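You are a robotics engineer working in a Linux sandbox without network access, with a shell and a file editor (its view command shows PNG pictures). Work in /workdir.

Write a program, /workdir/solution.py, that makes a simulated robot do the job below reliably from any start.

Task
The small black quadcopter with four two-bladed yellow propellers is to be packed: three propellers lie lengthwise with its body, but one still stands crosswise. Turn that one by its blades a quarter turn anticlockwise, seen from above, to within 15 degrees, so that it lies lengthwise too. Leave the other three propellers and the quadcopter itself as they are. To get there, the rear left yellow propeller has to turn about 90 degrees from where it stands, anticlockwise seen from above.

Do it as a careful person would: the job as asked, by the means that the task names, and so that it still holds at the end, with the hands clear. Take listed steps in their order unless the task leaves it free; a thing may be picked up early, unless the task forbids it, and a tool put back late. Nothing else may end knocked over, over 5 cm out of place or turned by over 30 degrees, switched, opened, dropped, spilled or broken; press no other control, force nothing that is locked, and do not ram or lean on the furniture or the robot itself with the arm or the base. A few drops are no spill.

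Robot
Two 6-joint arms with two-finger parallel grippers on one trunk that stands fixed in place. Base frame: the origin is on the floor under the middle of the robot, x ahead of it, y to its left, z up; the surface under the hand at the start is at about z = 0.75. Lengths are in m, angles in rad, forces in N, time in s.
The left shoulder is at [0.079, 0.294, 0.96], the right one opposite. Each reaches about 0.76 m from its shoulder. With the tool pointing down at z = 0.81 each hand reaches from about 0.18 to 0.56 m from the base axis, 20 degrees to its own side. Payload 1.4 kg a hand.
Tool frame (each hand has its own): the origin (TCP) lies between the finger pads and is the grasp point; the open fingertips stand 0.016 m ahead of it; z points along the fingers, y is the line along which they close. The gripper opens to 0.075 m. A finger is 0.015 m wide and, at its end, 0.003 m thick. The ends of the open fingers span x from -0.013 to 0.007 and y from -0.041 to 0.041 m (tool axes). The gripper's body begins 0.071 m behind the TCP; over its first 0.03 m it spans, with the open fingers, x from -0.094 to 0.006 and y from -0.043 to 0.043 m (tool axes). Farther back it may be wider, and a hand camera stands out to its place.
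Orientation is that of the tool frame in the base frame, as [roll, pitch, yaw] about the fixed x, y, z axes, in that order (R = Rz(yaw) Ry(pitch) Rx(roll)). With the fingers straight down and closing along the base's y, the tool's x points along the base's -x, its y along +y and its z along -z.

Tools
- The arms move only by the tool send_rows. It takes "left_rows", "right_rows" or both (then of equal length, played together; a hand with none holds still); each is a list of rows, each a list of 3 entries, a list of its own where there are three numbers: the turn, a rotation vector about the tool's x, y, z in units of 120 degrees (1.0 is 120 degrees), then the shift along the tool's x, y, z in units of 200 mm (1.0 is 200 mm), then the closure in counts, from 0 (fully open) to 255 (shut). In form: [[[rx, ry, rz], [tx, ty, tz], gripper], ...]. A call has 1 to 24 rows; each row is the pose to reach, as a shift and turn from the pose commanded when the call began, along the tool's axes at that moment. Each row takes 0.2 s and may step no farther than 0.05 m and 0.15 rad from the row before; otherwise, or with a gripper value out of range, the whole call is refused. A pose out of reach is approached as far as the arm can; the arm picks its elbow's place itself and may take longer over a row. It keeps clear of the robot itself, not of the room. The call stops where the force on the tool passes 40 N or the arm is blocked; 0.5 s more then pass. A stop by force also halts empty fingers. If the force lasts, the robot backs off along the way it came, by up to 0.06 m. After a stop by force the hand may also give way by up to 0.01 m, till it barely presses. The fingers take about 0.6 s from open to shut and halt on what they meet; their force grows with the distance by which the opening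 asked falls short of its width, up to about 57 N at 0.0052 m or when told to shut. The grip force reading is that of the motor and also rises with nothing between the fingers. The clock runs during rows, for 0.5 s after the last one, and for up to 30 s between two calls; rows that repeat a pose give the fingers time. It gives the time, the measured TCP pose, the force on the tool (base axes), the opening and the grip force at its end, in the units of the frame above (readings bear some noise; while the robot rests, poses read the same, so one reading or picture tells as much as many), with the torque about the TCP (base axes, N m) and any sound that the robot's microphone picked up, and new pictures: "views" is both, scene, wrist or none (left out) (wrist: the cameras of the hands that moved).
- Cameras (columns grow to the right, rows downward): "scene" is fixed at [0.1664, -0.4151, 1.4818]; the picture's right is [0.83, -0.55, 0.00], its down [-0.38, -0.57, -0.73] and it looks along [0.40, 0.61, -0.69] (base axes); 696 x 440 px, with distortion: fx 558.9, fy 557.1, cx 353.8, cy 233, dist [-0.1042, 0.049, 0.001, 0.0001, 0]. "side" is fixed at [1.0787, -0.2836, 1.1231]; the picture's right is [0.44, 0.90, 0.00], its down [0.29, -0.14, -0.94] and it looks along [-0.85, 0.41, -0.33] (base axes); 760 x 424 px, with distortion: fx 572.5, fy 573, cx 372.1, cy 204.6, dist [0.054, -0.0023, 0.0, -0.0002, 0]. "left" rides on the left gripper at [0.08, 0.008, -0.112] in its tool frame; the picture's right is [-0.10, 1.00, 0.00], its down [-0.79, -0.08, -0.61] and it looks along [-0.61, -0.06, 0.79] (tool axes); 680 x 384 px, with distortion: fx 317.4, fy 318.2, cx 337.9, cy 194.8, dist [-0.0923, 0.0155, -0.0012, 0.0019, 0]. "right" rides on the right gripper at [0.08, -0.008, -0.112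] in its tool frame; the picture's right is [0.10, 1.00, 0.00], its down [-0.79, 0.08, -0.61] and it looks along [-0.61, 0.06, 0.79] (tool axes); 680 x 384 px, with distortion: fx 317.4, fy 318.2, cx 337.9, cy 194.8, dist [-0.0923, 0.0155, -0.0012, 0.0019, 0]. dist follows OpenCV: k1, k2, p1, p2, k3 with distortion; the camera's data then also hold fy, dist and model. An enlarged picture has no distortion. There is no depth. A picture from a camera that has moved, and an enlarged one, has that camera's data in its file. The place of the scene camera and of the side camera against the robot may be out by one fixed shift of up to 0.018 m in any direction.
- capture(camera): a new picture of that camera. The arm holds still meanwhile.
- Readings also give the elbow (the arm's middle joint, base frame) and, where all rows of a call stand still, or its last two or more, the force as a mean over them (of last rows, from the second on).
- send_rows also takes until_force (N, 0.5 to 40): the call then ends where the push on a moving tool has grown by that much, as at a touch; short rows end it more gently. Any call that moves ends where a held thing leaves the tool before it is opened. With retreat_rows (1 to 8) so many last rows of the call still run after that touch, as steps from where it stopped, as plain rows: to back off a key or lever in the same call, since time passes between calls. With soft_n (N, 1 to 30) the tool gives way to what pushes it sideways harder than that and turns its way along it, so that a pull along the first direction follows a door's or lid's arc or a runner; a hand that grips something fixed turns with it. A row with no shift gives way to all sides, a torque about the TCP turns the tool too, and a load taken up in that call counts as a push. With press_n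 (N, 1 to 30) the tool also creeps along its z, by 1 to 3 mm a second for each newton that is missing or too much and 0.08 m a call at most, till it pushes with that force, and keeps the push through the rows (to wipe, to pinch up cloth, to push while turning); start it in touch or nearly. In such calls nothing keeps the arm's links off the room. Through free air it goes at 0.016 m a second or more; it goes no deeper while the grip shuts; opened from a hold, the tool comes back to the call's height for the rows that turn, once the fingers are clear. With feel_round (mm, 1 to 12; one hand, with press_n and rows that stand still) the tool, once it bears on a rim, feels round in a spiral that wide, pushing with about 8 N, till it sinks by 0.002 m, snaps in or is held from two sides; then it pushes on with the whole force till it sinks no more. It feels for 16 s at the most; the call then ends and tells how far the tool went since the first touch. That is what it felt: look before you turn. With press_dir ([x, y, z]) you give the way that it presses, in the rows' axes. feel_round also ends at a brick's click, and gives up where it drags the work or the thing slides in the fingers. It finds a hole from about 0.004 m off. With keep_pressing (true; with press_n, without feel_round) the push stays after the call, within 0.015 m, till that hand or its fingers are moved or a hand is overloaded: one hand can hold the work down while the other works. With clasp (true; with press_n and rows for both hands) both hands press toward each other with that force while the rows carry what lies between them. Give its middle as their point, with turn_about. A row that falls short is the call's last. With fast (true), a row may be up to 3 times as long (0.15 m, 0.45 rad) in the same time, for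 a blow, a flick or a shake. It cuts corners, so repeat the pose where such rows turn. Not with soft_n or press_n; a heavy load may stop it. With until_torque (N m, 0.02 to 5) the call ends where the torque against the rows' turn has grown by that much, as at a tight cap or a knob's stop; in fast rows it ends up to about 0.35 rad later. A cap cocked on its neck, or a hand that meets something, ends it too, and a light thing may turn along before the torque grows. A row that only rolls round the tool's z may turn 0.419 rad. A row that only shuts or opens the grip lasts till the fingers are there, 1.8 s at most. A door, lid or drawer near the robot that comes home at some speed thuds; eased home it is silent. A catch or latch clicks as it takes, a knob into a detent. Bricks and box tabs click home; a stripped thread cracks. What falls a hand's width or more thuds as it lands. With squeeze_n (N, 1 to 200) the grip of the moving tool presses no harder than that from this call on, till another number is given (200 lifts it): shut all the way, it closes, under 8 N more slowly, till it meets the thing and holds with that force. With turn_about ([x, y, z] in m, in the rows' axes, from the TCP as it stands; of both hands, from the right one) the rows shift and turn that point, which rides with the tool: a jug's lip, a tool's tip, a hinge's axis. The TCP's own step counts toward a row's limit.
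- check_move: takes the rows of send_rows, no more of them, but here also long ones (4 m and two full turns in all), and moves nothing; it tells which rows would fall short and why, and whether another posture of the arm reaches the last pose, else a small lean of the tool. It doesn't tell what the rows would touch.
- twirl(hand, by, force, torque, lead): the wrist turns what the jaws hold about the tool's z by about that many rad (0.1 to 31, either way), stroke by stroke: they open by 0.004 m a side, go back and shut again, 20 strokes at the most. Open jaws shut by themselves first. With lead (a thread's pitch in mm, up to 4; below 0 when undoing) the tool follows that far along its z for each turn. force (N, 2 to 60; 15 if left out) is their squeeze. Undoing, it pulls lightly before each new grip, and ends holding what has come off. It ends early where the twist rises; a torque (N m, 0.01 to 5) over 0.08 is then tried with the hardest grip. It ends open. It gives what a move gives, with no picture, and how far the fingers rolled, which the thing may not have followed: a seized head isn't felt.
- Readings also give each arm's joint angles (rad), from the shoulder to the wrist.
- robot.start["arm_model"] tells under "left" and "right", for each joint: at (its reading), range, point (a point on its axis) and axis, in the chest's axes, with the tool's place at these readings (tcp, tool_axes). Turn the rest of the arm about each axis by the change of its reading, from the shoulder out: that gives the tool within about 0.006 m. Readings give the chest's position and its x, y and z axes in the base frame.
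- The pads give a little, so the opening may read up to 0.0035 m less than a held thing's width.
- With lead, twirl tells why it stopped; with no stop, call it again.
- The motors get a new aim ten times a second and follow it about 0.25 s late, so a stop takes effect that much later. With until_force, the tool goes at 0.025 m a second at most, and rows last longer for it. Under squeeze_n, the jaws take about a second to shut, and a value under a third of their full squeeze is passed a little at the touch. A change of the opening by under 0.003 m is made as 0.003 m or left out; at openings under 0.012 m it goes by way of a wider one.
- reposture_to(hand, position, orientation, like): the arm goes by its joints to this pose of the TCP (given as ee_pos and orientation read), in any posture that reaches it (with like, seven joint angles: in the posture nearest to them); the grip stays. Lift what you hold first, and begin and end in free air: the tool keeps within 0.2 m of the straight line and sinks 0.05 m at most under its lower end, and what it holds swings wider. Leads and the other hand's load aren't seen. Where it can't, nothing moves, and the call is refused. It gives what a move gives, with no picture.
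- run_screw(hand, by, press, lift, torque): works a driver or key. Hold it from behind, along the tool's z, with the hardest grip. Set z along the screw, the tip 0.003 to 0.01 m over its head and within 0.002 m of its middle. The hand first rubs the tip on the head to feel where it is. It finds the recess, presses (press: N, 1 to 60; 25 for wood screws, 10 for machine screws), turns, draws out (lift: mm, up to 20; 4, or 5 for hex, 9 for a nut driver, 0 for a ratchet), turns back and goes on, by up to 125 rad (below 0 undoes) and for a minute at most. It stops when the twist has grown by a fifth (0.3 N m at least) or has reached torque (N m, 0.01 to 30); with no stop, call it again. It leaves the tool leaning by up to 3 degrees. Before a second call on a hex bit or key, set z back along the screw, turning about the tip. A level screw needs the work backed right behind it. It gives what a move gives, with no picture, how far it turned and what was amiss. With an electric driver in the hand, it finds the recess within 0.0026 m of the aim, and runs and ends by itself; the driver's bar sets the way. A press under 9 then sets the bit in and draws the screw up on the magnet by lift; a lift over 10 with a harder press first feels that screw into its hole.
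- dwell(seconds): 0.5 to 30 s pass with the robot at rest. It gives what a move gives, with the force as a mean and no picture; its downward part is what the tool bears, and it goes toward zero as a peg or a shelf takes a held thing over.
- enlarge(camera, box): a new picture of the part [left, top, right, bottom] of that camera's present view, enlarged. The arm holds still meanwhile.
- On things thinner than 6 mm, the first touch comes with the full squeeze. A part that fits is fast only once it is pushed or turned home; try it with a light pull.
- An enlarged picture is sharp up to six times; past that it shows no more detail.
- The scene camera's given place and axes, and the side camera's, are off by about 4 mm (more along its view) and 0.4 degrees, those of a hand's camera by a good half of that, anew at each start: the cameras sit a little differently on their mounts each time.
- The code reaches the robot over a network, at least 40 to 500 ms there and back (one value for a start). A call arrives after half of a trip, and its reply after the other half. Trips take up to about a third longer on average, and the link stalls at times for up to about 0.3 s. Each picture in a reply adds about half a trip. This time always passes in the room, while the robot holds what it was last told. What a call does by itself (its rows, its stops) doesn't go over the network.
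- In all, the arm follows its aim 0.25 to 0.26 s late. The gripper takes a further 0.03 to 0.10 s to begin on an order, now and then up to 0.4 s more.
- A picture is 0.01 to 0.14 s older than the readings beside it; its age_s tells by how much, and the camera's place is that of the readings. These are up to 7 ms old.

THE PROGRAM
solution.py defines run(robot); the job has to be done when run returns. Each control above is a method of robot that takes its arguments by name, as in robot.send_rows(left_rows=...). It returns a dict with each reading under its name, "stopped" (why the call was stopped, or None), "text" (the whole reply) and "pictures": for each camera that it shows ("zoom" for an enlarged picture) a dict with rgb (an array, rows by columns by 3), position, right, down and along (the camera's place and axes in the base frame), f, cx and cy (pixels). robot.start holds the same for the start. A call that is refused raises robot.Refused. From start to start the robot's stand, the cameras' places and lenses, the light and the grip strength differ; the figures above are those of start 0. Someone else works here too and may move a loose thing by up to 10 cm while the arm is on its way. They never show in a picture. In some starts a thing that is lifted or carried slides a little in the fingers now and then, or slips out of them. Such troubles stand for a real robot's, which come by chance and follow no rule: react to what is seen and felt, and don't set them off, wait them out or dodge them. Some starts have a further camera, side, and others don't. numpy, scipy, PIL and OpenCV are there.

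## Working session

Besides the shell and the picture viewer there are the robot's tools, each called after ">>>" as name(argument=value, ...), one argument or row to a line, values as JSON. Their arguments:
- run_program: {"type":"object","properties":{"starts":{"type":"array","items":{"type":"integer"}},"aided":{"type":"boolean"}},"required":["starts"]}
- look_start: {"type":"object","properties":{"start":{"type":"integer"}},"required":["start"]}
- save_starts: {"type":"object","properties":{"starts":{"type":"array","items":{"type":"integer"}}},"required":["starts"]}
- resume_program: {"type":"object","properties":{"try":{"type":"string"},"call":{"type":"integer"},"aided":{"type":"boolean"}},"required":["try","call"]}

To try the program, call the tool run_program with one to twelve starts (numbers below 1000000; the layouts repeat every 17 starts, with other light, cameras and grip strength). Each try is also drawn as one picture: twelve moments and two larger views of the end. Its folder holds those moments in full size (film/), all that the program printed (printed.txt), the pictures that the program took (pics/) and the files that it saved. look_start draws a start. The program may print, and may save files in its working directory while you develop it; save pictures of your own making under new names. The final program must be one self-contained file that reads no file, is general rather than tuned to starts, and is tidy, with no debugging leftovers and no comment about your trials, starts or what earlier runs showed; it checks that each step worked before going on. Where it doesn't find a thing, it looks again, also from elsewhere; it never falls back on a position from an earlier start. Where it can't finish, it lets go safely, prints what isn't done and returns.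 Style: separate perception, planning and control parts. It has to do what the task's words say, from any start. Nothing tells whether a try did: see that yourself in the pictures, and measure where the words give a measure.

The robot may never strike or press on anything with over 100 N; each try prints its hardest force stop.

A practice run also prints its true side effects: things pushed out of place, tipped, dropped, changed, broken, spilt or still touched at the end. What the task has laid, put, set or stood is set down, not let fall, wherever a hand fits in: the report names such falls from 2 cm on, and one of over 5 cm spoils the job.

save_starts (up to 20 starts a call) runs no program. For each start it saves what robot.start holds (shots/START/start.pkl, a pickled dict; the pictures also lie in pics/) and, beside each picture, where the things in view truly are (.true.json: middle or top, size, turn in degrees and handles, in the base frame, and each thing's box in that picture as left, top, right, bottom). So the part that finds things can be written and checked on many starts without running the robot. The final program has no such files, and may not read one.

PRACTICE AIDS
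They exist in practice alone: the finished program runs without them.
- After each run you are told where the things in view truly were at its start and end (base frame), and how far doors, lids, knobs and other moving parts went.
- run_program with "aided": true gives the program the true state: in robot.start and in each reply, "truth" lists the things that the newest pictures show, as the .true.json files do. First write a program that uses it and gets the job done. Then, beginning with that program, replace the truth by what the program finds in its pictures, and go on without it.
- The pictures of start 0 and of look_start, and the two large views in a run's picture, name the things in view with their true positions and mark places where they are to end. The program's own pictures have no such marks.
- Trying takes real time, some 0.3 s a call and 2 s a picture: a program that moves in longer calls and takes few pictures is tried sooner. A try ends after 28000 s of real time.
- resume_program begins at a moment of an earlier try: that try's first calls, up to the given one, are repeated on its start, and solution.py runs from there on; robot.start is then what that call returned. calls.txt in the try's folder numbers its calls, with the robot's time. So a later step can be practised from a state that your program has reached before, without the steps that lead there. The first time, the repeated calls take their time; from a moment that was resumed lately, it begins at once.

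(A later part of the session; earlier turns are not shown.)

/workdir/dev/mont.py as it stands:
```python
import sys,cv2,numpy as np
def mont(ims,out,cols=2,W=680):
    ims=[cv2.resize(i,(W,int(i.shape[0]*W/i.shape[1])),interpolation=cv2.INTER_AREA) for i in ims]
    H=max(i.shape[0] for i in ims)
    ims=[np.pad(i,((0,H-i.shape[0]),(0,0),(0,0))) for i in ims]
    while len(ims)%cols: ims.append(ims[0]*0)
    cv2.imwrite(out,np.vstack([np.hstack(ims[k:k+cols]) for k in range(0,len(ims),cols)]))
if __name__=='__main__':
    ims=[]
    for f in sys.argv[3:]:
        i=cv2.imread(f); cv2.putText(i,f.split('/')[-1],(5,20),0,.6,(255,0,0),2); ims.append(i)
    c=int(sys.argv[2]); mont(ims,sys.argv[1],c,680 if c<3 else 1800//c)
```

View /tmp/m0.png

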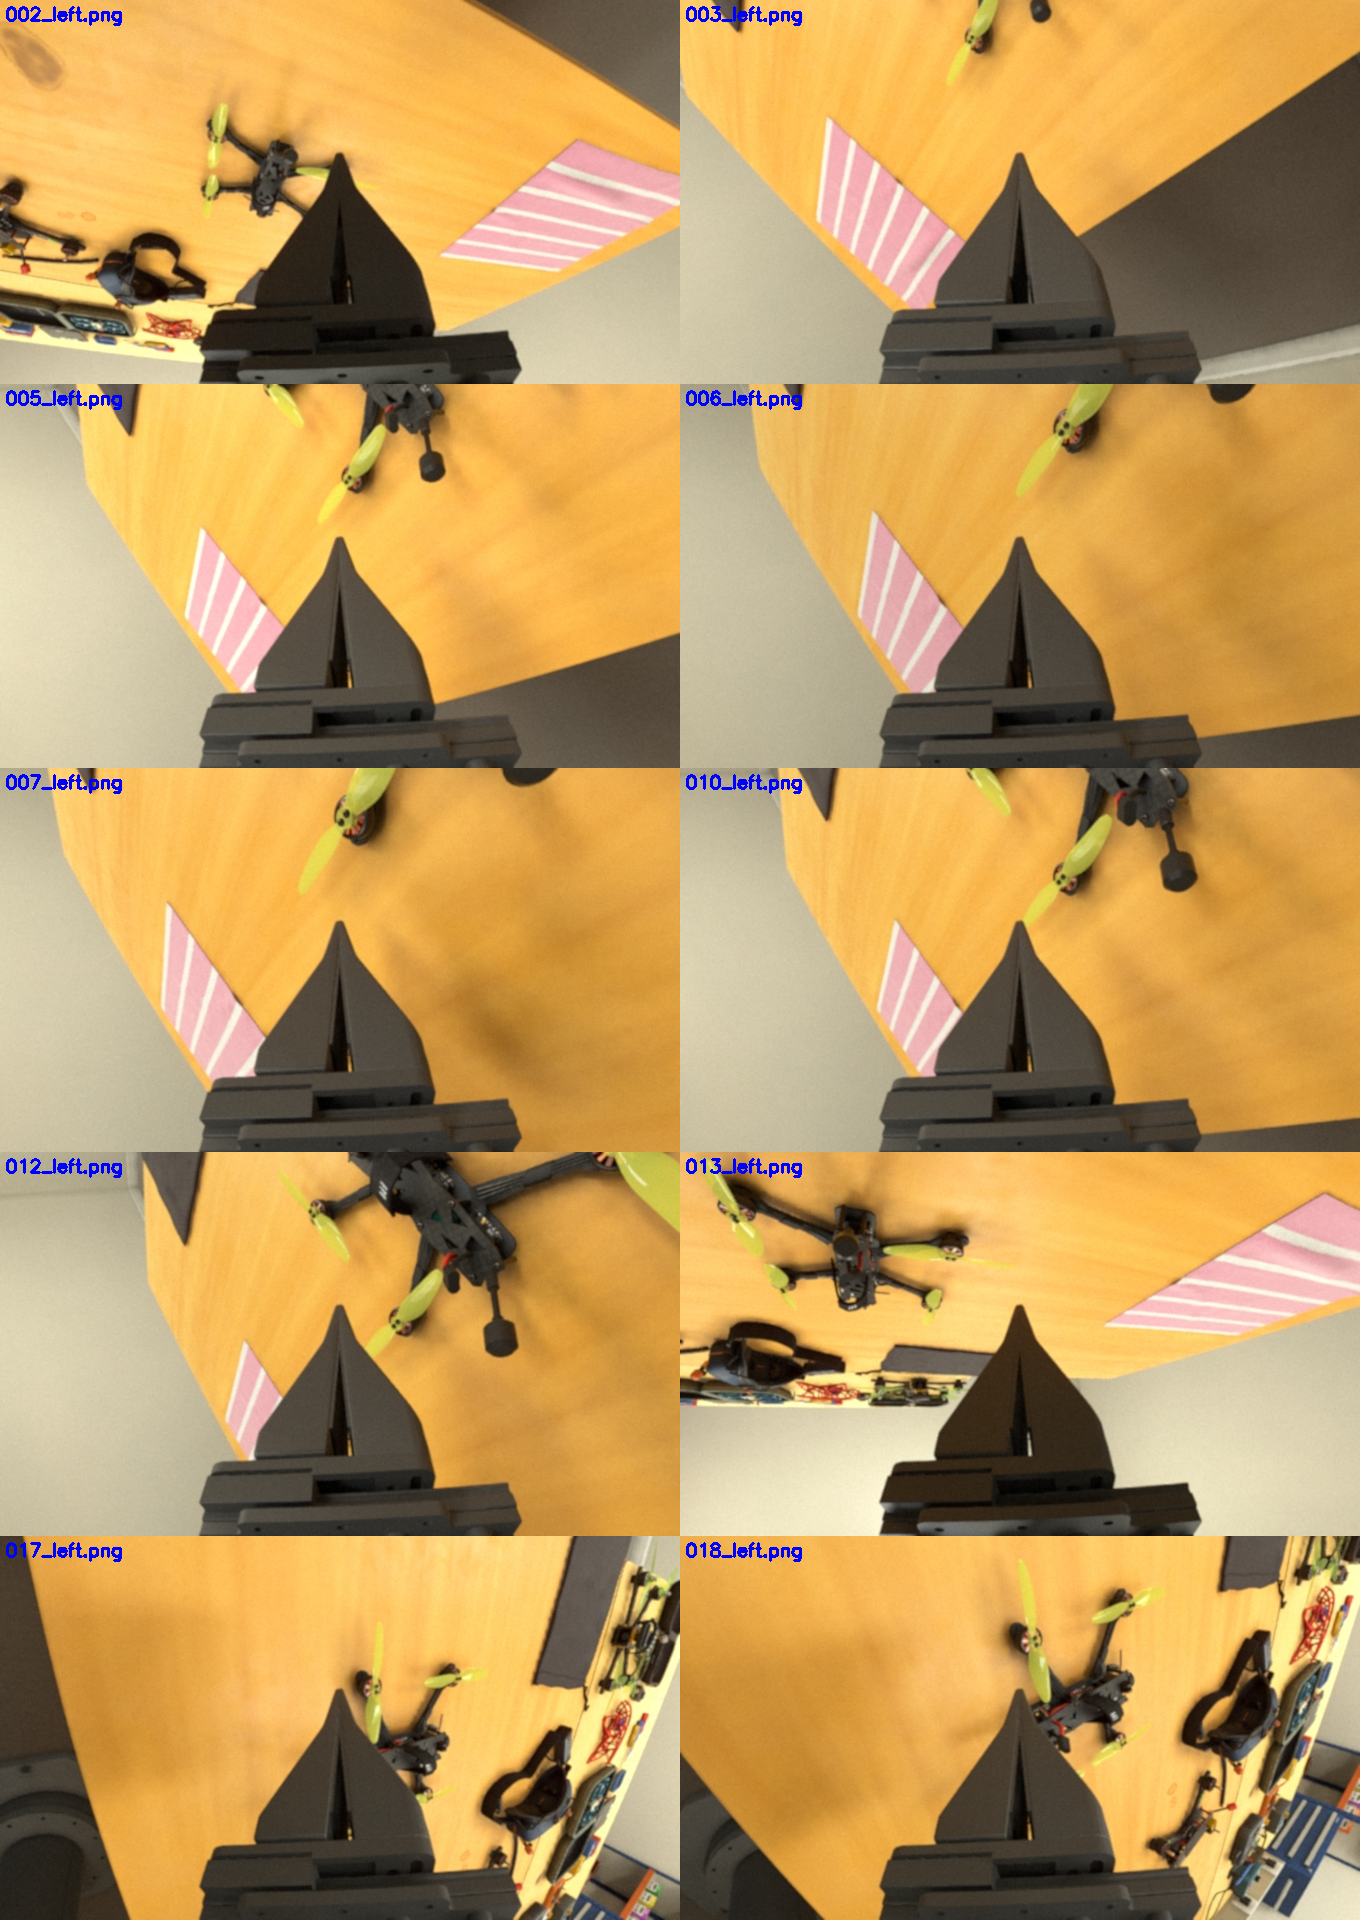

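View /tmp/m1.png

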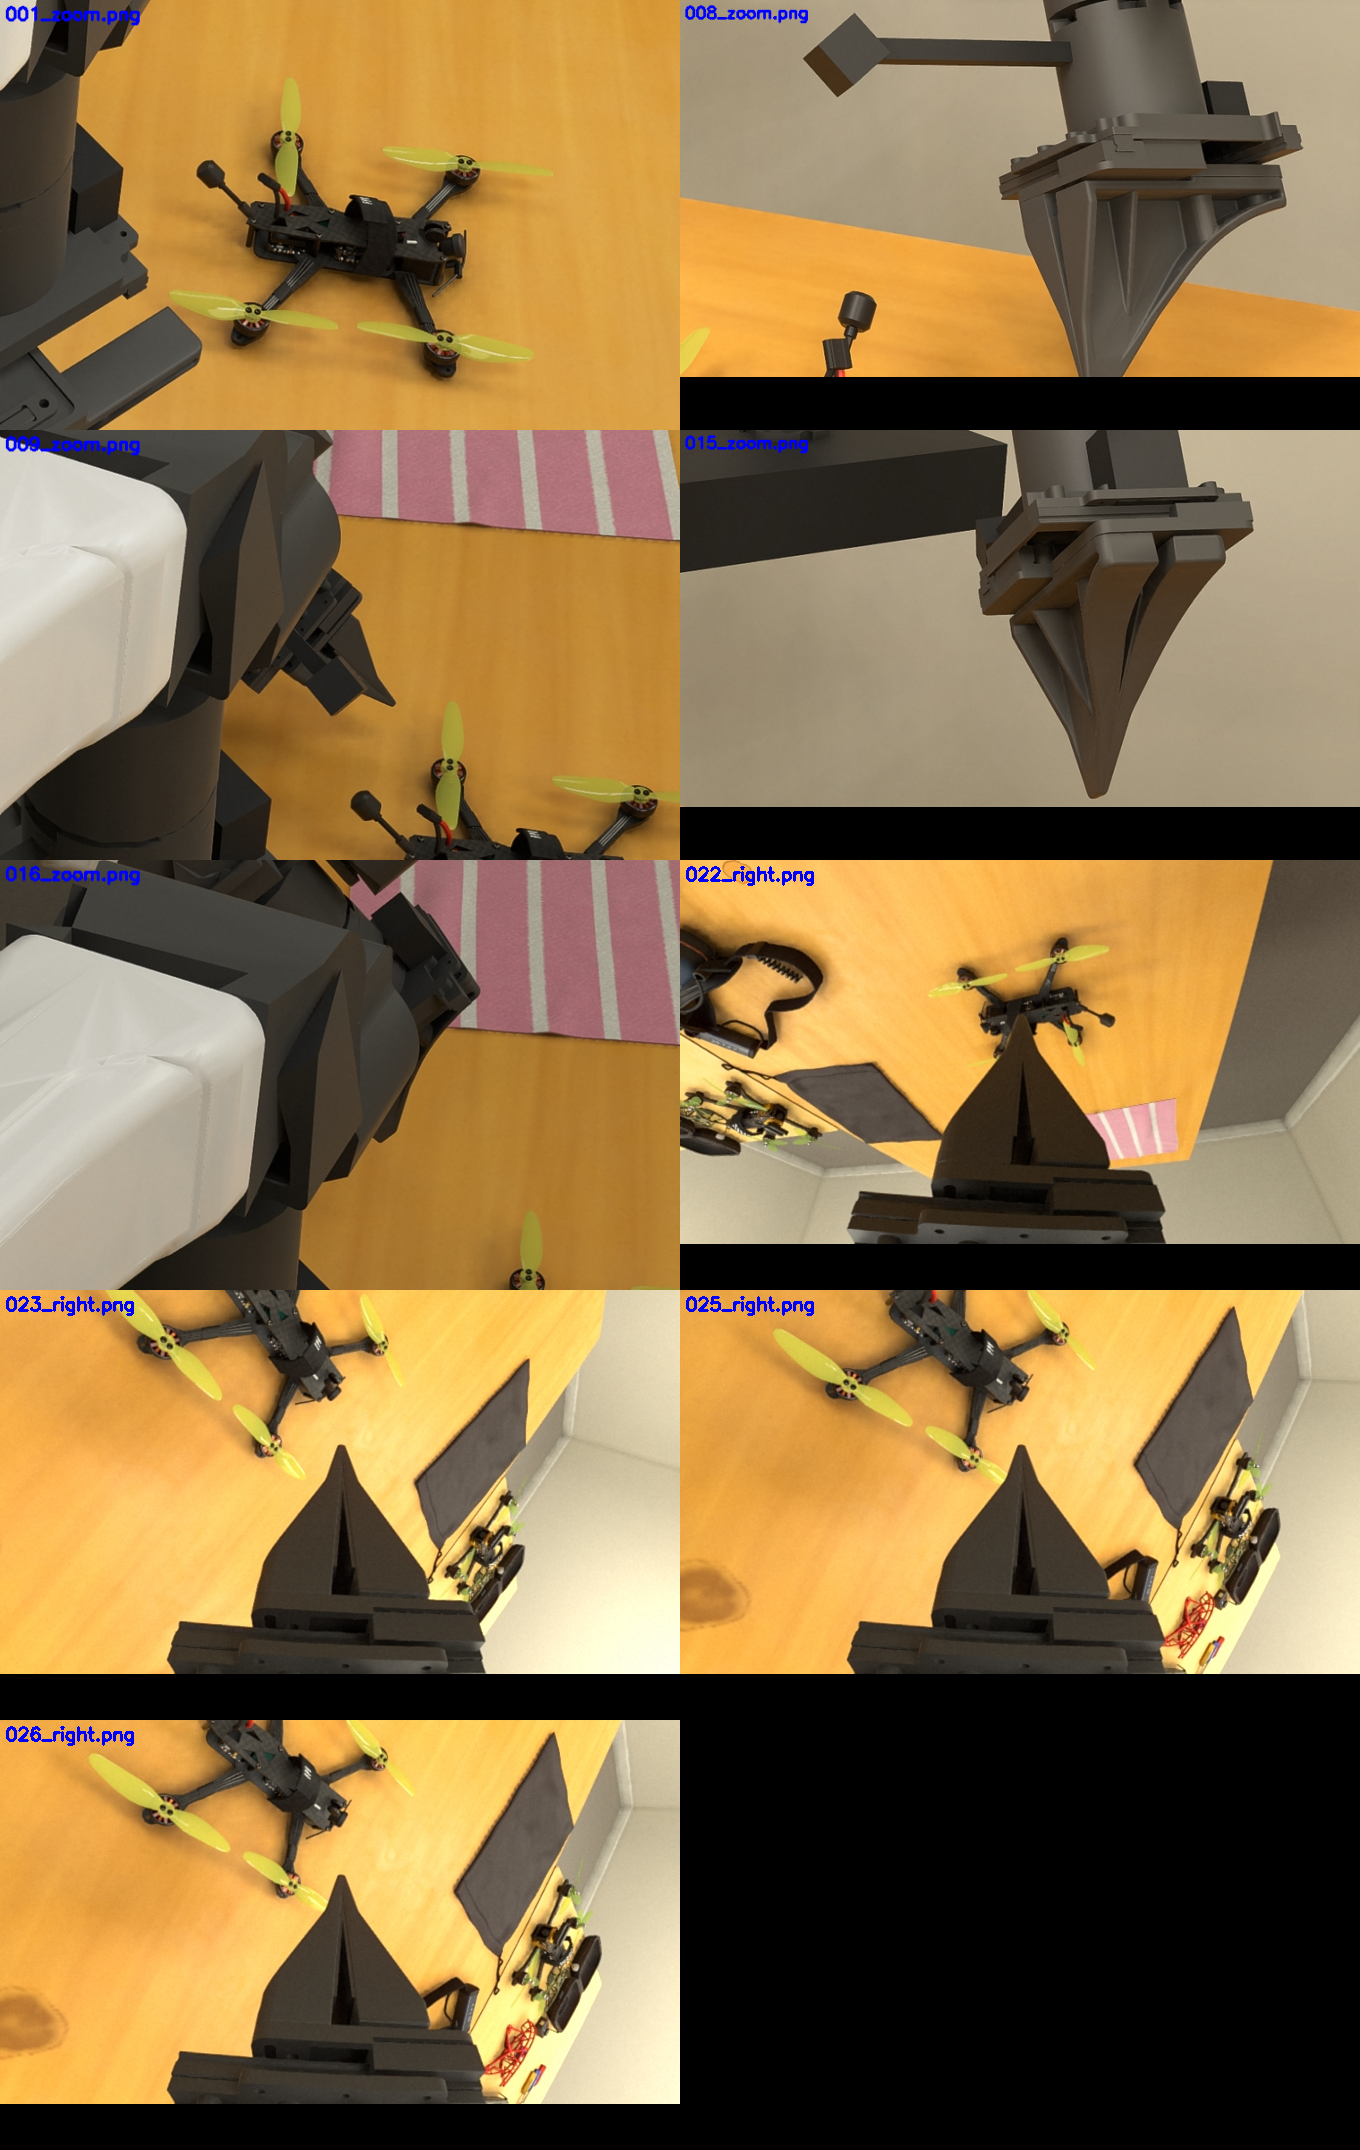

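```bash
cd /workdir; cat > dev/explore2.py <<'E'
def proj(c,P):
    d=np.array(P)-c['position']; x,y,z=d@c['right'],d@c['down'],d@c['along']
    return np.array([c['cx']+c['f']*x/z,c['cy']+c['f']*y/z]),c['f']/z
def run(robot):
    log=[]
    D=[t for t in robot.start['truth'] if t['name']=='small quadcopter'][0]['centre']
    for cam in ('scene','side'):
        c=robot.start['pictures'][cam]; (u,v),s=proj(c,np.array(D)+[.01,-.01,-.015]); H,W=c['rgb'].shape[:2]; h=s*.105; w=h*W/H
        u=np.clip(u,w,W-w); v=np.clip(v,h,H-h)
        r=robot.enlarge(camera=cam,box=[int(u-w),int(v-h),int(u+w),int(v+h)]); log.append(('zoom_'+cam,r,D))
    pickle.dump(log,open('log.pkl','wb'))
E
cat dev/kin.py dev/explore2.py > solution.py; python3 -c "
import pickle
L=pickle.load(open('runs/002_start0/log.pkl','rb'))
print(L[0][1]['text']); print({k:(v if k!='rgb' else v.shape) for k,v in L[0][1]['pictures']['zoom'].items()}); print(type(L[0][1]['truth']), str(L[0][1]['truth'])[:300]); print(list(L[0][1]))"
```

```text
2.86 times; it has an f, cx and cy of its own
{'position': array([ 0.1664, -0.4151,  1.4818]), 'right': array([ 0.832 , -0.5547,  0.    ]), 'down': array([-0.38  , -0.57  , -0.7285]), 'along': array([ 0.4041,  0.6061, -0.685 ]), 'f': 1598.8, 'cx': -11.3, 'cy': 29.5, 'age_s': 0.106, 'rgb': (441, 696, 3)}
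<class 'list'> [{'name': 'rear left yellow propeller', 'centre': [0.694, 0.043, 0.767], 'moves': 'turns', 'axis': [0.0, 0.0, 1.0], 'pivot': [0.693, 0.042, 0.761], 'now': 0.0, 'shut_open': [0.0, 360.0]}, {'name': 'sponge', 'centre': [0.29, -0.262, 0.766], 'corners': [[0.237, -0.27, 0.753], [0.318, -0.308, 0.753], [
['stopped', 'text', '2.86 times; it has an f, cx and cy of its own', 'truth', 'pictures']
```

>>> run_program(
  starts=[0,1,2,3,4,6,7,9,12,13,15],
  aided=true,
)

```text
start 0: the program ran to its end; ended at 1 s after 2 calls; force stops 0; side effects: none; picture: runs/003_start0/film.png
truly, at the start (base frame, m): rear left yellow propeller middle [0.694, 0.043, 0.767], turned to 0.0 degrees (shut 0.0, open 360.0); sponge middle [0.29, -0.262, 0.766]; cleaning dish middle [0.184, -0.368, 0.763], turned 135.0 degrees; rear right yellow propeller middle [0.587, -0.048, 0.767], turned to 31.0 degrees (shut 0.0, open 360.0); front right bare motor middle [0.55, -0.386, 0.771], turned to -0.0 degrees (shut 0.0, open 360.0); front right yellow propeller middle [0.664, -0.122, 0.767], turned to 357.0 degrees (shut 0.0, open 360.0); small quadcopter middle [0.668, -0.03, 0.78], turned 135.0 degrees
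truly, at the end (base frame, m): rear left yellow propeller middle [0.694, 0.043, 0.767], turned to 0.0 degrees (shut 0.0, open 360.0); sponge middle [0.29, -0.262, 0.766]; cleaning dish middle [0.184, -0.368, 0.763], turned 135.0 degrees; rear right yellow propeller middle [0.587, -0.048, 0.767], turned to 31.0 degrees (shut 0.0, open 360.0); front right bare motor middle [0.55, -0.386, 0.771], turned to -0.0 degrees (shut 0.0, open 360.0); front right yellow propeller middle [0.664, -0.122, 0.767], turned to 357.0 degrees (shut 0.0, open 360.0); small quadcopter middle [0.668, -0.03, 0.78], turned 135.0 degrees
truly, parts that move: rear left yellow propeller turns from 0 (shut) to 360 (open) degrees: 0 at the start, 0 to 0 on the way, 0 at the end; rear right yellow propeller turns from 0 (shut) to 360 (open) degrees: 31 at the start, 31 to 31 on the way, 31 at the end; front right bare motor turns from 0 (shut) to 360 (open) degrees: -0 at the start, -0 to -0 on the way, -0 at the end; front right yellow propeller turns from 0 (shut) to 360 (open) degrees: 357 at the start, 357 to 357 on the way, 357 at the end

start 1: the program ran to its end; ended at 0 s after 2 calls; force stops 0; side effects: none; picture: runs/003_start1/film.png
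truly, at the start (base frame, m): rear left yellow propeller middle [0.623, 0.043, 0.767], turned to 0.0 degrees (shut 0.0, open 360.0); sponge middle [0.219, -0.262, 0.766]; rear right yellow propeller middle [0.516, -0.048, 0.767], turned to 31.0 degrees (shut 0.0, open 360.0); front right yellow propeller middle [0.593, -0.122, 0.767], turned to 357.0 degrees (shut 0.0, open 360.0); front right bare motor middle [0.479, -0.386, 0.771], turned to -0.0 degrees (shut 0.0, open 360.0); small quadcopter middle [0.597, -0.03, 0.78], turned 135.0 degrees; cleaning dish middle [0.113, -0.368, 0.763], turned 135.0 degrees
truly, at the end (base frame, m): rear left yellow propeller middle [0.623, 0.043, 0.767], turned to 0.0 degrees (shut 0.0, open 360.0); sponge middle [0.219, -0.262, 0.766]; rear right yellow propeller middle [0.516, -0.048, 0.767], turned to 31.0 degrees (shut 0.0, open 360.0); front right yellow propeller middle [0.593, -0.122, 0.767], turned to 357.0 degrees (shut 0.0, open 360.0); front right bare motor middle [0.479, -0.386, 0.771], turned to -0.0 degrees (shut 0.0, open 360.0); small quadcopter middle [0.597, -0.03, 0.78], turned 135.0 degrees; cleaning dish middle [0.113, -0.368, 0.763], turned 135.0 degrees
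truly, parts that move: rear left yellow propeller turns from 0 (shut) to 360 (open) degrees: 0 at the start, 0 to 0 on the way, 0 at the end; rear right yellow propeller turns from 0 (shut) to 360 (open) degrees: 31 at the start, 31 to 31 on the way, 31 at the end; front right yellow propeller turns from 0 (shut) to 360 (open) degrees: 357 at the start, 357 to 357 on the way, 357 at the end; front right bare motor turns from 0 (shut) to 360 (open) degrees: -0 at the start, -0 to -0 on the way, -0 at the end

start 2: the program ran to its end; ended at 1 s after 2 calls; force stops 0; side effects: none; picture: runs/003_start2/film.png
truly, at the start (base frame, m): rear left yellow propeller middle [0.659, 0.007, 0.767], turned to 0.0 degrees (shut 0.0, open 360.0); sponge middle [0.255, -0.297, 0.766]; rear right yellow propeller middle [0.552, -0.084, 0.767], turned to 31.0 degrees (shut 0.0, open 360.0); cleaning dish middle [0.148, -0.403, 0.763], turned 135.0 degrees; front right yellow propeller middle [0.629, -0.157, 0.767], turned to 357.0 degrees (shut 0.0, open 360.0); small quadcopter middle [0.632, -0.065, 0.78], turned 135.0 degrees; front right bare motor middle [0.515, -0.421, 0.771], turned to -0.0 degrees (shut 0.0, open 360.0)
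truly, at the end (base frame, m): rear left yellow propeller middle [0.659, 0.007, 0.767], turned to 0.0 degrees (shut 0.0, open 360.0); sponge middle [0.255, -0.297, 0.766]; rear right yellow propeller middle [0.552, -0.084, 0.767], turned to 31.0 degrees (shut 0.0, open 360.0); cleaning dish middle [0.148, -0.403, 0.763], turned 135.0 degrees; front right yellow propeller middle [0.629, -0.157, 0.767], turned to 357.0 degrees (shut 0.0, open 360.0); small quadcopter middle [0.632, -0.065, 0.78], turned 135.0 degrees; front right bare motor middle [0.515, -0.421, 0.771], turned to -0.0 degrees (shut 0.0, open 360.0)
truly, parts that move: rear left yellow propeller turns from 0 (shut) to 360 (open) degrees: 0 at the start, 0 to 0 on the way, 0 at the end; rear right yellow propeller turns from 0 (shut) to 360 (open) degrees: 31 at the start, 31 to 31 on the way, 31 at the end; front right yellow propeller turns from 0 (shut) to 360 (open) degrees: 357 at the start, 357 to 357 on the way, 357 at the end; front right bare motor turns from 0 (shut) to 360 (open) degrees: -0 at the start, -0 to -0 on the way, -0 at the end

start 3: the program ran to its end; ended at 1 s after 2 calls; force stops 0; side effects: none; picture: runs/003_start3/film.png
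truly, at the start (base frame, m): rear left yellow propeller middle [0.694, 0.043, 0.767], turned to 0.0 degrees (shut 0.0, open 360.0); sponge middle [0.29, -0.262, 0.766]; rear right yellow propeller middle [0.587, -0.048, 0.767], turned to 31.0 degrees (shut 0.0, open 360.0); cleaning dish middle [0.184, -0.368, 0.763], turned 135.0 degrees; front right yellow propeller middle [0.664, -0.122, 0.767], turned to 357.0 degrees (shut 0.0, open 360.0); front right bare motor middle [0.55, -0.386, 0.771], turned to -0.0 degrees (shut 0.0, open 360.0); small quadcopter middle [0.668, -0.03, 0.78], turned 135.0 degrees
truly, at the end (base frame, m): rear left yellow propeller middle [0.694, 0.043, 0.767], turned to 0.0 degrees (shut 0.0, open 360.0); sponge middle [0.29, -0.262, 0.766]; rear right yellow propeller middle [0.587, -0.048, 0.767], turned to 31.0 degrees (shut 0.0, open 360.0); cleaning dish middle [0.184, -0.368, 0.763], turned 135.0 degrees; front right yellow propeller middle [0.664, -0.122, 0.767], turned to 357.0 degrees (shut 0.0, open 360.0); front right bare motor middle [0.55, -0.386, 0.771], turned to -0.0 degrees (shut 0.0, open 360.0); small quadcopter middle [0.668, -0.03, 0.78], turned 135.0 degrees
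truly, parts that move: rear left yellow propeller turns from 0 (shut) to 360 (open) degrees: 0 at the start, 0 to 0 on the way, 0 at the end; rear right yellow propeller turns from 0 (shut) to 360 (open) degrees: 31 at the start, 31 to 31 on the way, 31 at the end; front right yellow propeller turns from 0 (shut) to 360 (open) degrees: 357 at the start, 357 to 357 on the way, 357 at the end; front right bare motor turns from 0 (shut) to 360 (open) degrees: -0 at the start, -0 to -0 on the way, -0 at the end

start 4: the program ran to its end; ended at 0 s after 2 calls; force stops 0; side effects: none; picture: runs/003_start4/film.png
truly, at the start (base frame, m): rear left yellow propeller middle [0.623, 0.043, 0.767], turned to 0.0 degrees (shut 0.0, open 360.0); sponge middle [0.219, -0.262, 0.766]; rear right yellow propeller middle [0.516, -0.048, 0.767], turned to 31.0 degrees (shut 0.0, open 360.0); front right yellow propeller middle [0.593, -0.122, 0.767], turned to 357.0 degrees (shut 0.0, open 360.0); small quadcopter middle [0.597, -0.03, 0.78], turned 135.0 degrees; front right bare motor middle [0.479, -0.386, 0.771], turned to -0.0 degrees (shut 0.0, open 360.0); cleaning dish middle [0.113, -0.368, 0.763], turned 135.0 degrees; third head strap link middle [0.658, -0.289, 0.762], turned to -0.0 degrees (shut -60.0, open 60.0); front left yellow propeller middle [0.7, -0.034, 0.767], turned to 335.0 degrees (shut 0.0, open 360.0); second head strap link middle [0.646, -0.319, 0.762], turned to -0.0 degrees (shut -60.0, open 60.0)
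truly, at the end (base frame, m): rear left yellow propeller middle [0.623, 0.043, 0.767], turned to 0.0 degrees (shut 0.0, open 360.0); sponge middle [0.219, -0.262, 0.766]; rear right yellow propeller middle [0.516, -0.048, 0.767], turned to 31.0 degrees (shut 0.0, open 360.0); front right yellow propeller middle [0.593, -0.122, 0.767], turned to 357.0 degrees (shut 0.0, open 360.0); small quadcopter middle [0.597, -0.03, 0.78], turned 135.0 degrees; front right bare motor middle [0.479, -0.386, 0.771], turned to -0.0 degrees (shut 0.0, open 360.0); cleaning dish middle [0.113, -0.368, 0.763], turned 135.0 degrees; third head strap link middle [0.658, -0.289, 0.762], turned to -0.0 degrees (shut -60.0, open 60.0); front left yellow propeller middle [0.7, -0.034, 0.767], turned to 335.0 degrees (shut 0.0, open 360.0); second head strap link middle [0.646, -0.319, 0.762], turned to -0.0 degrees (shut -60.0, open 60.0)
truly, parts that move: rear left yellow propeller turns from 0 (shut) to 360 (open) degrees: 0 at the start, 0 to 0 on the way, 0 at the end; rear right yellow propeller turns from 0 (shut) to 360 (open) degrees: 31 at the start, 31 to 31 on the way, 31 at the end; front right yellow propeller turns from 0 (shut) to 360 (open) degrees: 357 at the start, 357 to 357 on the way, 357 at the end; front right bare motor turns from 0 (shut) to 360 (open) degrees: -0 at the start, -0 to -0 on the way, -0 at the end; third head strap link turns from -60 (shut) to 60 (open) degrees: -0 at the start, -0 to -0 on the way, -0 at the end; front left yellow propeller turns from 0 (shut) to 360 (open) degrees: 335 at the start, 335 to 335 on the way, 335 at the end; second head strap link turns from -60 (shut) to 60 (open) degrees: -0 at the start, -0 to -0 on the way, -0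 at the end

start 6: the program ran to its end; ended at 0 s after 2 calls; force stops 0; side effects: none; picture: runs/003_start6/film.png
truly, at the start (base frame, m): rear left yellow propeller middle [0.694, 0.043, 0.767], turned to 0.0 degrees (shut 0.0, open 360.0); sponge middle [0.29, -0.262, 0.766]; cleaning dish middle [0.184, -0.368, 0.763], turned 135.0 degrees; rear right yellow propeller middle [0.587, -0.048, 0.767], turned to 31.0 degrees (shut 0.0, open 360.0); front right bare motor middle [0.55, -0.386, 0.771], turned to -0.0 degrees (shut 0.0, open 360.0); front right yellow propeller middle [0.664, -0.122, 0.767], turned to 357.0 degrees (shut 0.0, open 360.0); small quadcopter middle [0.668, -0.03, 0.78], turned 135.0 degrees
truly, at the end (base frame, m): rear left yellow propeller middle [0.694, 0.043, 0.767], turned to 0.0 degrees (shut 0.0, open 360.0); sponge middle [0.29, -0.262, 0.766]; cleaning dish middle [0.184, -0.368, 0.763], turned 135.0 degrees; rear right yellow propeller middle [0.587, -0.048, 0.767], turned to 31.0 degrees (shut 0.0, open 360.0); front right bare motor middle [0.55, -0.386, 0.771], turned to -0.0 degrees (shut 0.0, open 360.0); front right yellow propeller middle [0.664, -0.122, 0.767], turned to 357.0 degrees (shut 0.0, open 360.0); small quadcopter middle [0.668, -0.03, 0.78], turned 135.0 degrees
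truly, parts that move: rear left yellow propeller turns from 0 (shut) to 360 (open) degrees: 0 at the start, 0 to 0 on the way, 0 at the end; rear right yellow propeller turns from 0 (shut) to 360 (open) degrees: 31 at the start, 31 to 31 on the way, 31 at the end; front right bare motor turns from 0 (shut) to 360 (open) degrees: -0 at the start, -0 to -0 on the way, -0 at the end; front right yellow propeller turns from 0 (shut) to 360 (open) degrees: 357 at the start, 357 to 357 on the way, 357 at the end

start 7: the program ran to its end; ended at 0 s after 2 calls; force stops 0; side effects: none; picture: runs/003_start7/film.png
truly, at the start (base frame, m): rear left yellow propeller middle [0.623, 0.043, 0.767], turned to 0.0 degrees (shut 0.0, open 360.0); sponge middle [0.219, -0.262, 0.766]; rear right yellow propeller middle [0.516, -0.048, 0.767], turned to 31.0 degrees (shut 0.0, open 360.0); front right yellow propeller middle [0.593, -0.122, 0.767], turned to 357.0 degrees (shut 0.0, open 360.0); small quadcopter middle [0.597, -0.03, 0.78], turned 135.0 degrees; front right bare motor middle [0.479, -0.386, 0.771], turned to -0.0 degrees (shut 0.0, open 360.0); cleaning dish middle [0.113, -0.368, 0.763], turned 135.0 degrees; third head strap link middle [0.658, -0.289, 0.762], turned to -0.0 degrees (shut -60.0, open 60.0); second head strap link middle [0.646, -0.319, 0.762], turned to -0.0 degrees (shut -60.0, open 60.0); front left yellow propeller middle [0.7, -0.034, 0.767], turned to 335.0 degrees (shut 0.0, open 360.0)
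truly, at the end (base frame, m): rear left yellow propeller middle [0.623, 0.043, 0.767], turned to 0.0 degrees (shut 0.0, open 360.0); sponge middle [0.219, -0.262, 0.766]; rear right yellow propeller middle [0.516, -0.048, 0.767], turned to 31.0 degrees (shut 0.0, open 360.0); front right yellow propeller middle [0.593, -0.122, 0.767], turned to 357.0 degrees (shut 0.0, open 360.0); small quadcopter middle [0.597, -0.03, 0.78], turned 135.0 degrees; front right bare motor middle [0.479, -0.386, 0.771], turned to -0.0 degrees (shut 0.0, open 360.0); cleaning dish middle [0.113, -0.368, 0.763], turned 135.0 degrees; third head strap link middle [0.658, -0.289, 0.762], turned to -0.0 degrees (shut -60.0, open 60.0); second head strap link middle [0.646, -0.319, 0.762], turned to -0.0 degrees (shut -60.0, open 60.0); front left yellow propeller middle [0.7, -0.034, 0.767], turned to 335.0 degrees (shut 0.0, open 360.0)
truly, parts that move: rear left yellow propeller turns from 0 (shut) to 360 (open) degrees: 0 at the start, 0 to 0 on the way, 0 at the end; rear right yellow propeller turns from 0 (shut) to 360 (open) degrees: 31 at the start, 31 to 31 on the way, 31 at the end; front right yellow propeller turns from 0 (shut) to 360 (open) degrees: 357 at the start, 357 to 357 on the way, 357 at the end; front right bare motor turns from 0 (shut) to 360 (open) degrees: -0 at the start, -0 to -0 on the way, -0 at the end; third head strap link turns from -60 (shut) to 60 (open) degrees: -0 at the start, -0 to -0 on the way, -0 at the end; second head strap link turns from -60 (shut) to 60 (open) degrees: -0 at the start, -0 to -0 on the way, -0 at the end; front left yellow propeller turns from 0 (shut) to 360 (open) degrees: 335 at the start, 335 to 335 on the way, 335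 at the end

start 9: the program ran to its end; ended at 1 s after 2 calls; force stops 0; side effects: none; picture: runs/003_start9/film.png
truly, at the start (base frame, m): rear left yellow propeller middle [0.694, 0.043, 0.767], turned to 0.0 degrees (shut 0.0, open 360.0); sponge middle [0.29, -0.262, 0.766]; cleaning dish middle [0.184, -0.368, 0.763], turned 135.0 degrees; rear right yellow propeller middle [0.587, -0.048, 0.767], turned to 31.0 degrees (shut 0.0, open 360.0); front right bare motor middle [0.55, -0.386, 0.771], turned to -0.0 degrees (shut 0.0, open 360.0); front right yellow propeller middle [0.664, -0.122, 0.767], turned to 357.0 degrees (shut 0.0, open 360.0); small quadcopter middle [0.668, -0.03, 0.78], turned 135.0 degrees
truly, at the end (base frame, m): rear left yellow propeller middle [0.694, 0.043, 0.767], turned to 0.0 degrees (shut 0.0, open 360.0); sponge middle [0.29, -0.262, 0.766]; cleaning dish middle [0.184, -0.368, 0.763], turned 135.0 degrees; rear right yellow propeller middle [0.587, -0.048, 0.767], turned to 31.0 degrees (shut 0.0, open 360.0); front right bare motor middle [0.55, -0.386, 0.771], turned to -0.0 degrees (shut 0.0, open 360.0); front right yellow propeller middle [0.664, -0.122, 0.767], turned to 357.0 degrees (shut 0.0, open 360.0); small quadcopter middle [0.668, -0.03, 0.78], turned 135.0 degrees
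truly, parts that move: rear left yellow propeller turns from 0 (shut) to 360 (open) degrees: 0 at the start, 0 to 0 on the way, 0 at the end; rear right yellow propeller turns from 0 (shut) to 360 (open) degrees: 31 at the start, 31 to 31 on the way, 31 at the end; front right bare motor turns from 0 (shut) to 360 (open) degrees: -0 at the start, -0 to -0 on the way, -0 at the end; front right yellow propeller turns from 0 (shut) to 360 (open) degrees: 357 at the start, 357 to 357 on the way, 357 at the end

start 12: the program ran to its end; ended at 0 s after 2 calls; force stops 0; side effects: none; picture: runs/003_start12/film.png
truly, at the start (base frame, m): rear left yellow propeller middle [0.659, 0.007, 0.767], turned to 0.0 degrees (shut 0.0, open 360.0); sponge middle [0.255, -0.297, 0.766]; rear right yellow propeller middle [0.552, -0.084, 0.767], turned to 31.0 degrees (shut 0.0, open 360.0); front right yellow propeller middle [0.629, -0.157, 0.767], turned to 357.0 degrees (shut 0.0, open 360.0); cleaning dish middle [0.148, -0.403, 0.763], turned 135.0 degrees; small quadcopter middle [0.632, -0.065, 0.78], turned 135.0 degrees; front right bare motor middle [0.515, -0.421, 0.771], turned to -0.0 degrees (shut 0.0, open 360.0)
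truly, at the end (base frame, m): rear left yellow propeller middle [0.659, 0.007, 0.767], turned to 0.0 degrees (shut 0.0, open 360.0); sponge middle [0.255, -0.297, 0.766]; rear right yellow propeller middle [0.552, -0.084, 0.767], turned to 31.0 degrees (shut 0.0, open 360.0); front right yellow propeller middle [0.629, -0.157, 0.767], turned to 357.0 degrees (shut 0.0, open 360.0); cleaning dish middle [0.148, -0.403, 0.763], turned 135.0 degrees; small quadcopter middle [0.632, -0.065, 0.78], turned 135.0 degrees; front right bare motor middle [0.515, -0.421, 0.771], turned to -0.0 degrees (shut 0.0, open 360.0)
truly, parts that move: rear left yellow propeller turns from 0 (shut) to 360 (open) degrees: 0 at the start, 0 to 0 on the way, 0 at the end; rear right yellow propeller turns from 0 (shut) to 360 (open) degrees: 31 at the start, 31 to 31 on the way, 31 at the end; front right yellow propeller turns from 0 (shut) to 360 (open) degrees: 357 at the start, 357 to 357 on the way, 357 at the end; front right bare motor turns from 0 (shut) to 360 (open) degrees: -0 at the start, -0 to -0 on the way, -0 at the end

start 13: the program ran to its end; ended at 0 s after 2 calls; force stops 0; side effects: none; picture: runs/003_start13/film.png
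truly, at the start (base frame, m): rear left yellow propeller middle [0.659, 0.007, 0.767], turned to 0.0 degrees (shut 0.0, open 360.0); sponge middle [0.255, -0.297, 0.766]; rear right yellow propeller middle [0.552, -0.084, 0.767], turned to 31.0 degrees (shut 0.0, open 360.0); front right yellow propeller middle [0.629, -0.157, 0.767], turned to 357.0 degrees (shut 0.0, open 360.0); cleaning dish middle [0.148, -0.403, 0.763], turned 135.0 degrees; small quadcopter middle [0.632, -0.065, 0.78], turned 135.0 degrees; front right bare motor middle [0.515, -0.421, 0.771], turned to -0.0 degrees (shut 0.0, open 360.0)
truly, at the end (base frame, m): rear left yellow propeller middle [0.659, 0.007, 0.767], turned to 0.0 degrees (shut 0.0, open 360.0); sponge middle [0.255, -0.297, 0.766]; rear right yellow propeller middle [0.552, -0.084, 0.767], turned to 31.0 degrees (shut 0.0, open 360.0); front right yellow propeller middle [0.629, -0.157, 0.767], turned to 357.0 degrees (shut 0.0, open 360.0); cleaning dish middle [0.148, -0.403, 0.763], turned 135.0 degrees; small quadcopter middle [0.632, -0.065, 0.78], turned 135.0 degrees; front right bare motor middle [0.515, -0.421, 0.771], turned to -0.0 degrees (shut 0.0, open 360.0)
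truly, parts that move: rear left yellow propeller turns from 0 (shut) to 360 (open) degrees: 0 at the start, 0 to 0 on the way, 0 at the end; rear right yellow propeller turns from 0 (shut) to 360 (open) degrees: 31 at the start, 31 to 31 on the way, 31 at the end; front right yellow propeller turns from 0 (shut) to 360 (open) degrees: 357 at the start, 357 to 357 on the way, 357 at the end; front right bare motor turns from 0 (shut) to 360 (open) degrees: -0 at the start, -0 to -0 on the way, -0 at the end

start 15: the program ran to its end; ended at 1 s after 2 calls; force stops 0; side effects: none; picture: runs/003_start15/film.png
truly, at the start (base frame, m): rear left yellow propeller middle [0.659, 0.007, 0.767], turned to 0.0 degrees (shut 0.0, open 360.0); sponge middle [0.255, -0.297, 0.766]; rear right yellow propeller middle [0.552, -0.084, 0.767], turned to 31.0 degrees (shut 0.0, open 360.0); front right yellow propeller middle [0.629, -0.157, 0.767], turned to 357.0 degrees (shut 0.0, open 360.0); small quadcopter middle [0.632, -0.065, 0.78], turned 135.0 degrees; cleaning dish middle [0.148, -0.403, 0.763], turned 135.0 degrees; front right bare motor middle [0.515, -0.421, 0.771], turned to -0.0 degrees (shut 0.0, open 360.0)
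truly, at the end (base frame, m): rear left yellow propeller middle [0.659, 0.007, 0.767], turned to 0.0 degrees (shut 0.0, open 360.0); sponge middle [0.255, -0.297, 0.766]; rear right yellow propeller middle [0.552, -0.084, 0.767], turned to 31.0 degrees (shut 0.0, open 360.0); front right yellow propeller middle [0.629, -0.157, 0.767], turned to 357.0 degrees (shut 0.0, open 360.0); small quadcopter middle [0.632, -0.065, 0.78], turned 135.0 degrees; cleaning dish middle [0.148, -0.403, 0.763], turned 135.0 degrees; front right bare motor middle [0.515, -0.421, 0.771], turned to -0.0 degrees (shut 0.0, open 360.0)
truly, parts that move: rear left yellow propeller turns from 0 (shut) to 360 (open) degrees: 0 at the start, 0 to 0 on the way, 0 at the end; rear right yellow propeller turns from 0 (shut) to 360 (open) degrees: 31 at the start, 31 to 31 on the way, 31 at the end; front right yellow propeller turns from 0 (shut) to 360 (open) degrees: 357 at the start, 357 to 357 on the way, 357 at the end; front right bare motor turns from 0 (shut) to 360 (open) degrees: -0 at the start, -0 to -0 on the way, -0 at the end
```

```bash
cd /workdir; python3 dev/mont.py /tmp/m0.png 2 runs/003_start{1,2,3,6,12,13}/pics/001_zoom.png
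```

```text
(no output)
```

View /tmp/m0.png

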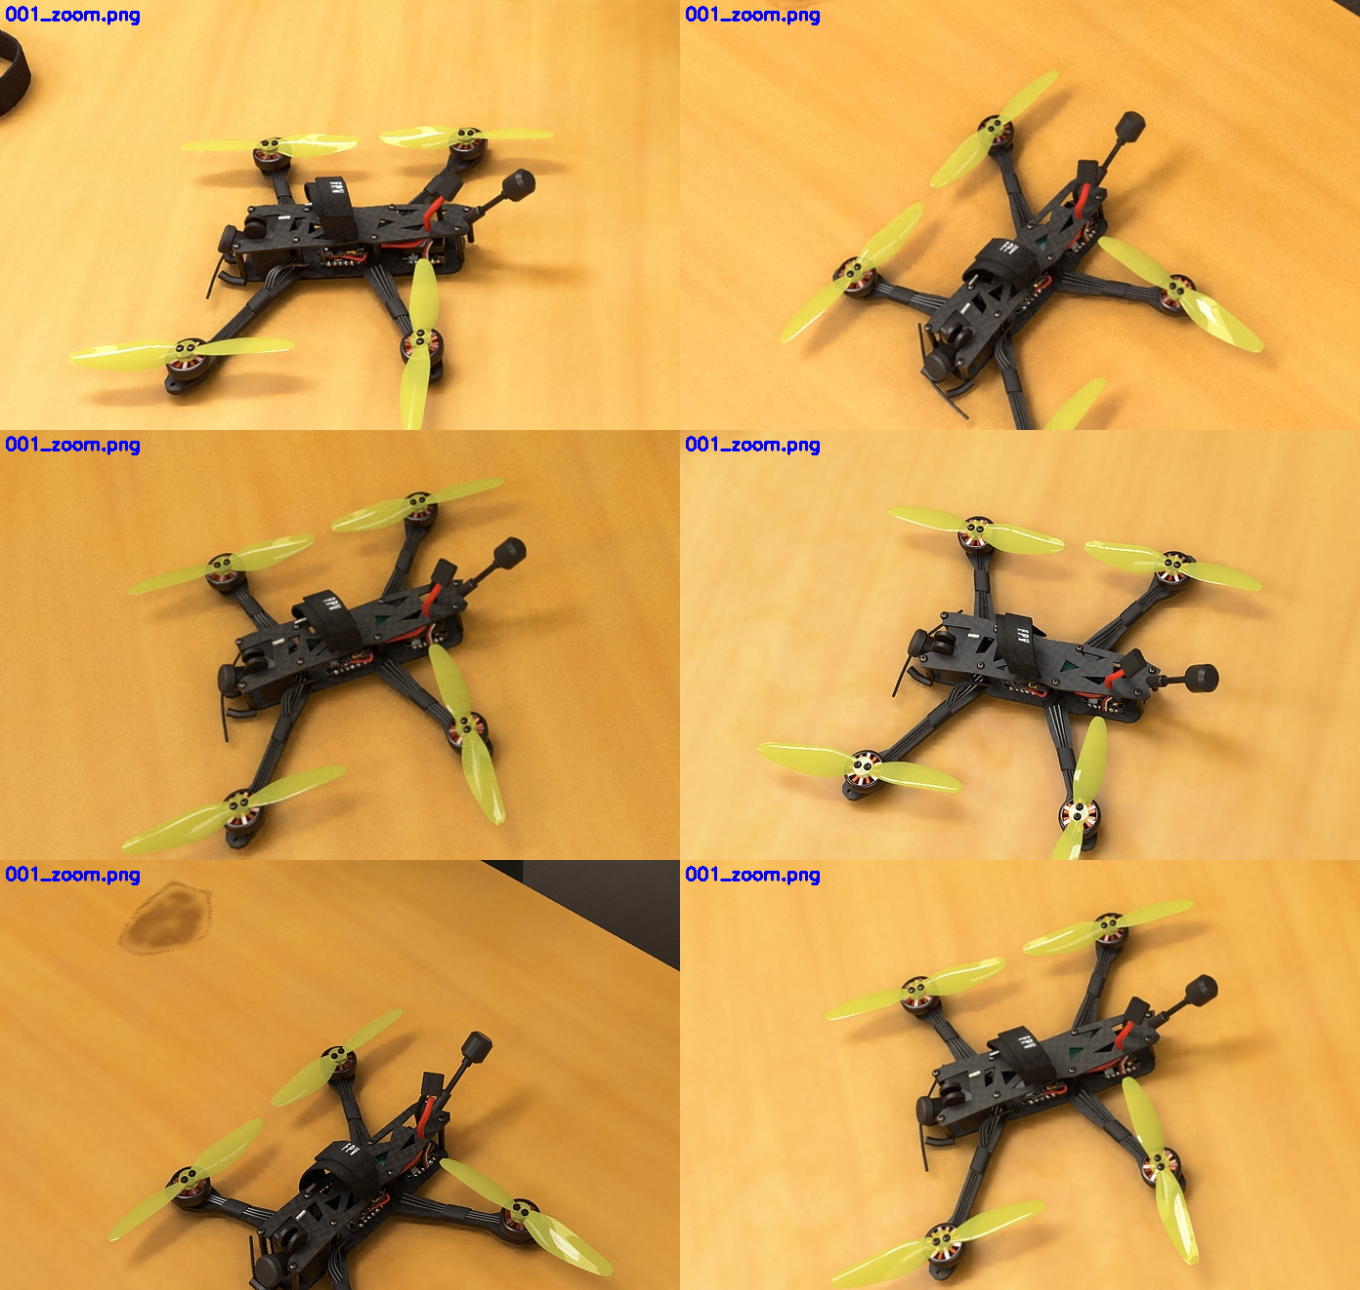

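```bash
cd /workdir; cat > dev/zooms.py <<'E'
import pickle,glob,numpy as np
def zooms():
    out=[]
    for s in (0,1,2,3,4,6,7,9,12,13,15):
        for n,r,D in pickle.load(open(f'runs/003_start{s}/log.pkl','rb')):
            p=dict(r['pictures']['zoom']); p['origin']=np.array([D[0]+.0108,D[1]-.0105,.75]); p['name']=f'{s}{n[4:]}'; out.append(p)
    return out
E
cat > /tmp/c.py <<'E'
import sys; sys.path.insert(0,'dev')
from kin import *; from zooms import *; from mont import mont
Z=zooms()
ims=[];f=[]
for p in Z:
    im=p['rgb'][:,:,::-1].copy(); cv2.putText(im,p['name'],(5,30),0,1,(255,0,0),2); ims.append(im)
    c=p['rgb'].astype(np.float32)+8
    g=np.log(c[...,1]/c[...,0]); g-=np.median(g)
    f.append(np.repeat(np.clip(128+g*400,0,255).astype(np.uint8)[...,None],3,2))
mont([i for i,p in zip(ims,Z) if 'side' in p['name']],'/tmp/m0.png',3,560)
mont(f,'/tmp/m1.png',4,400)
E
python3 /tmp/c.py
```

```text
(no output)
```

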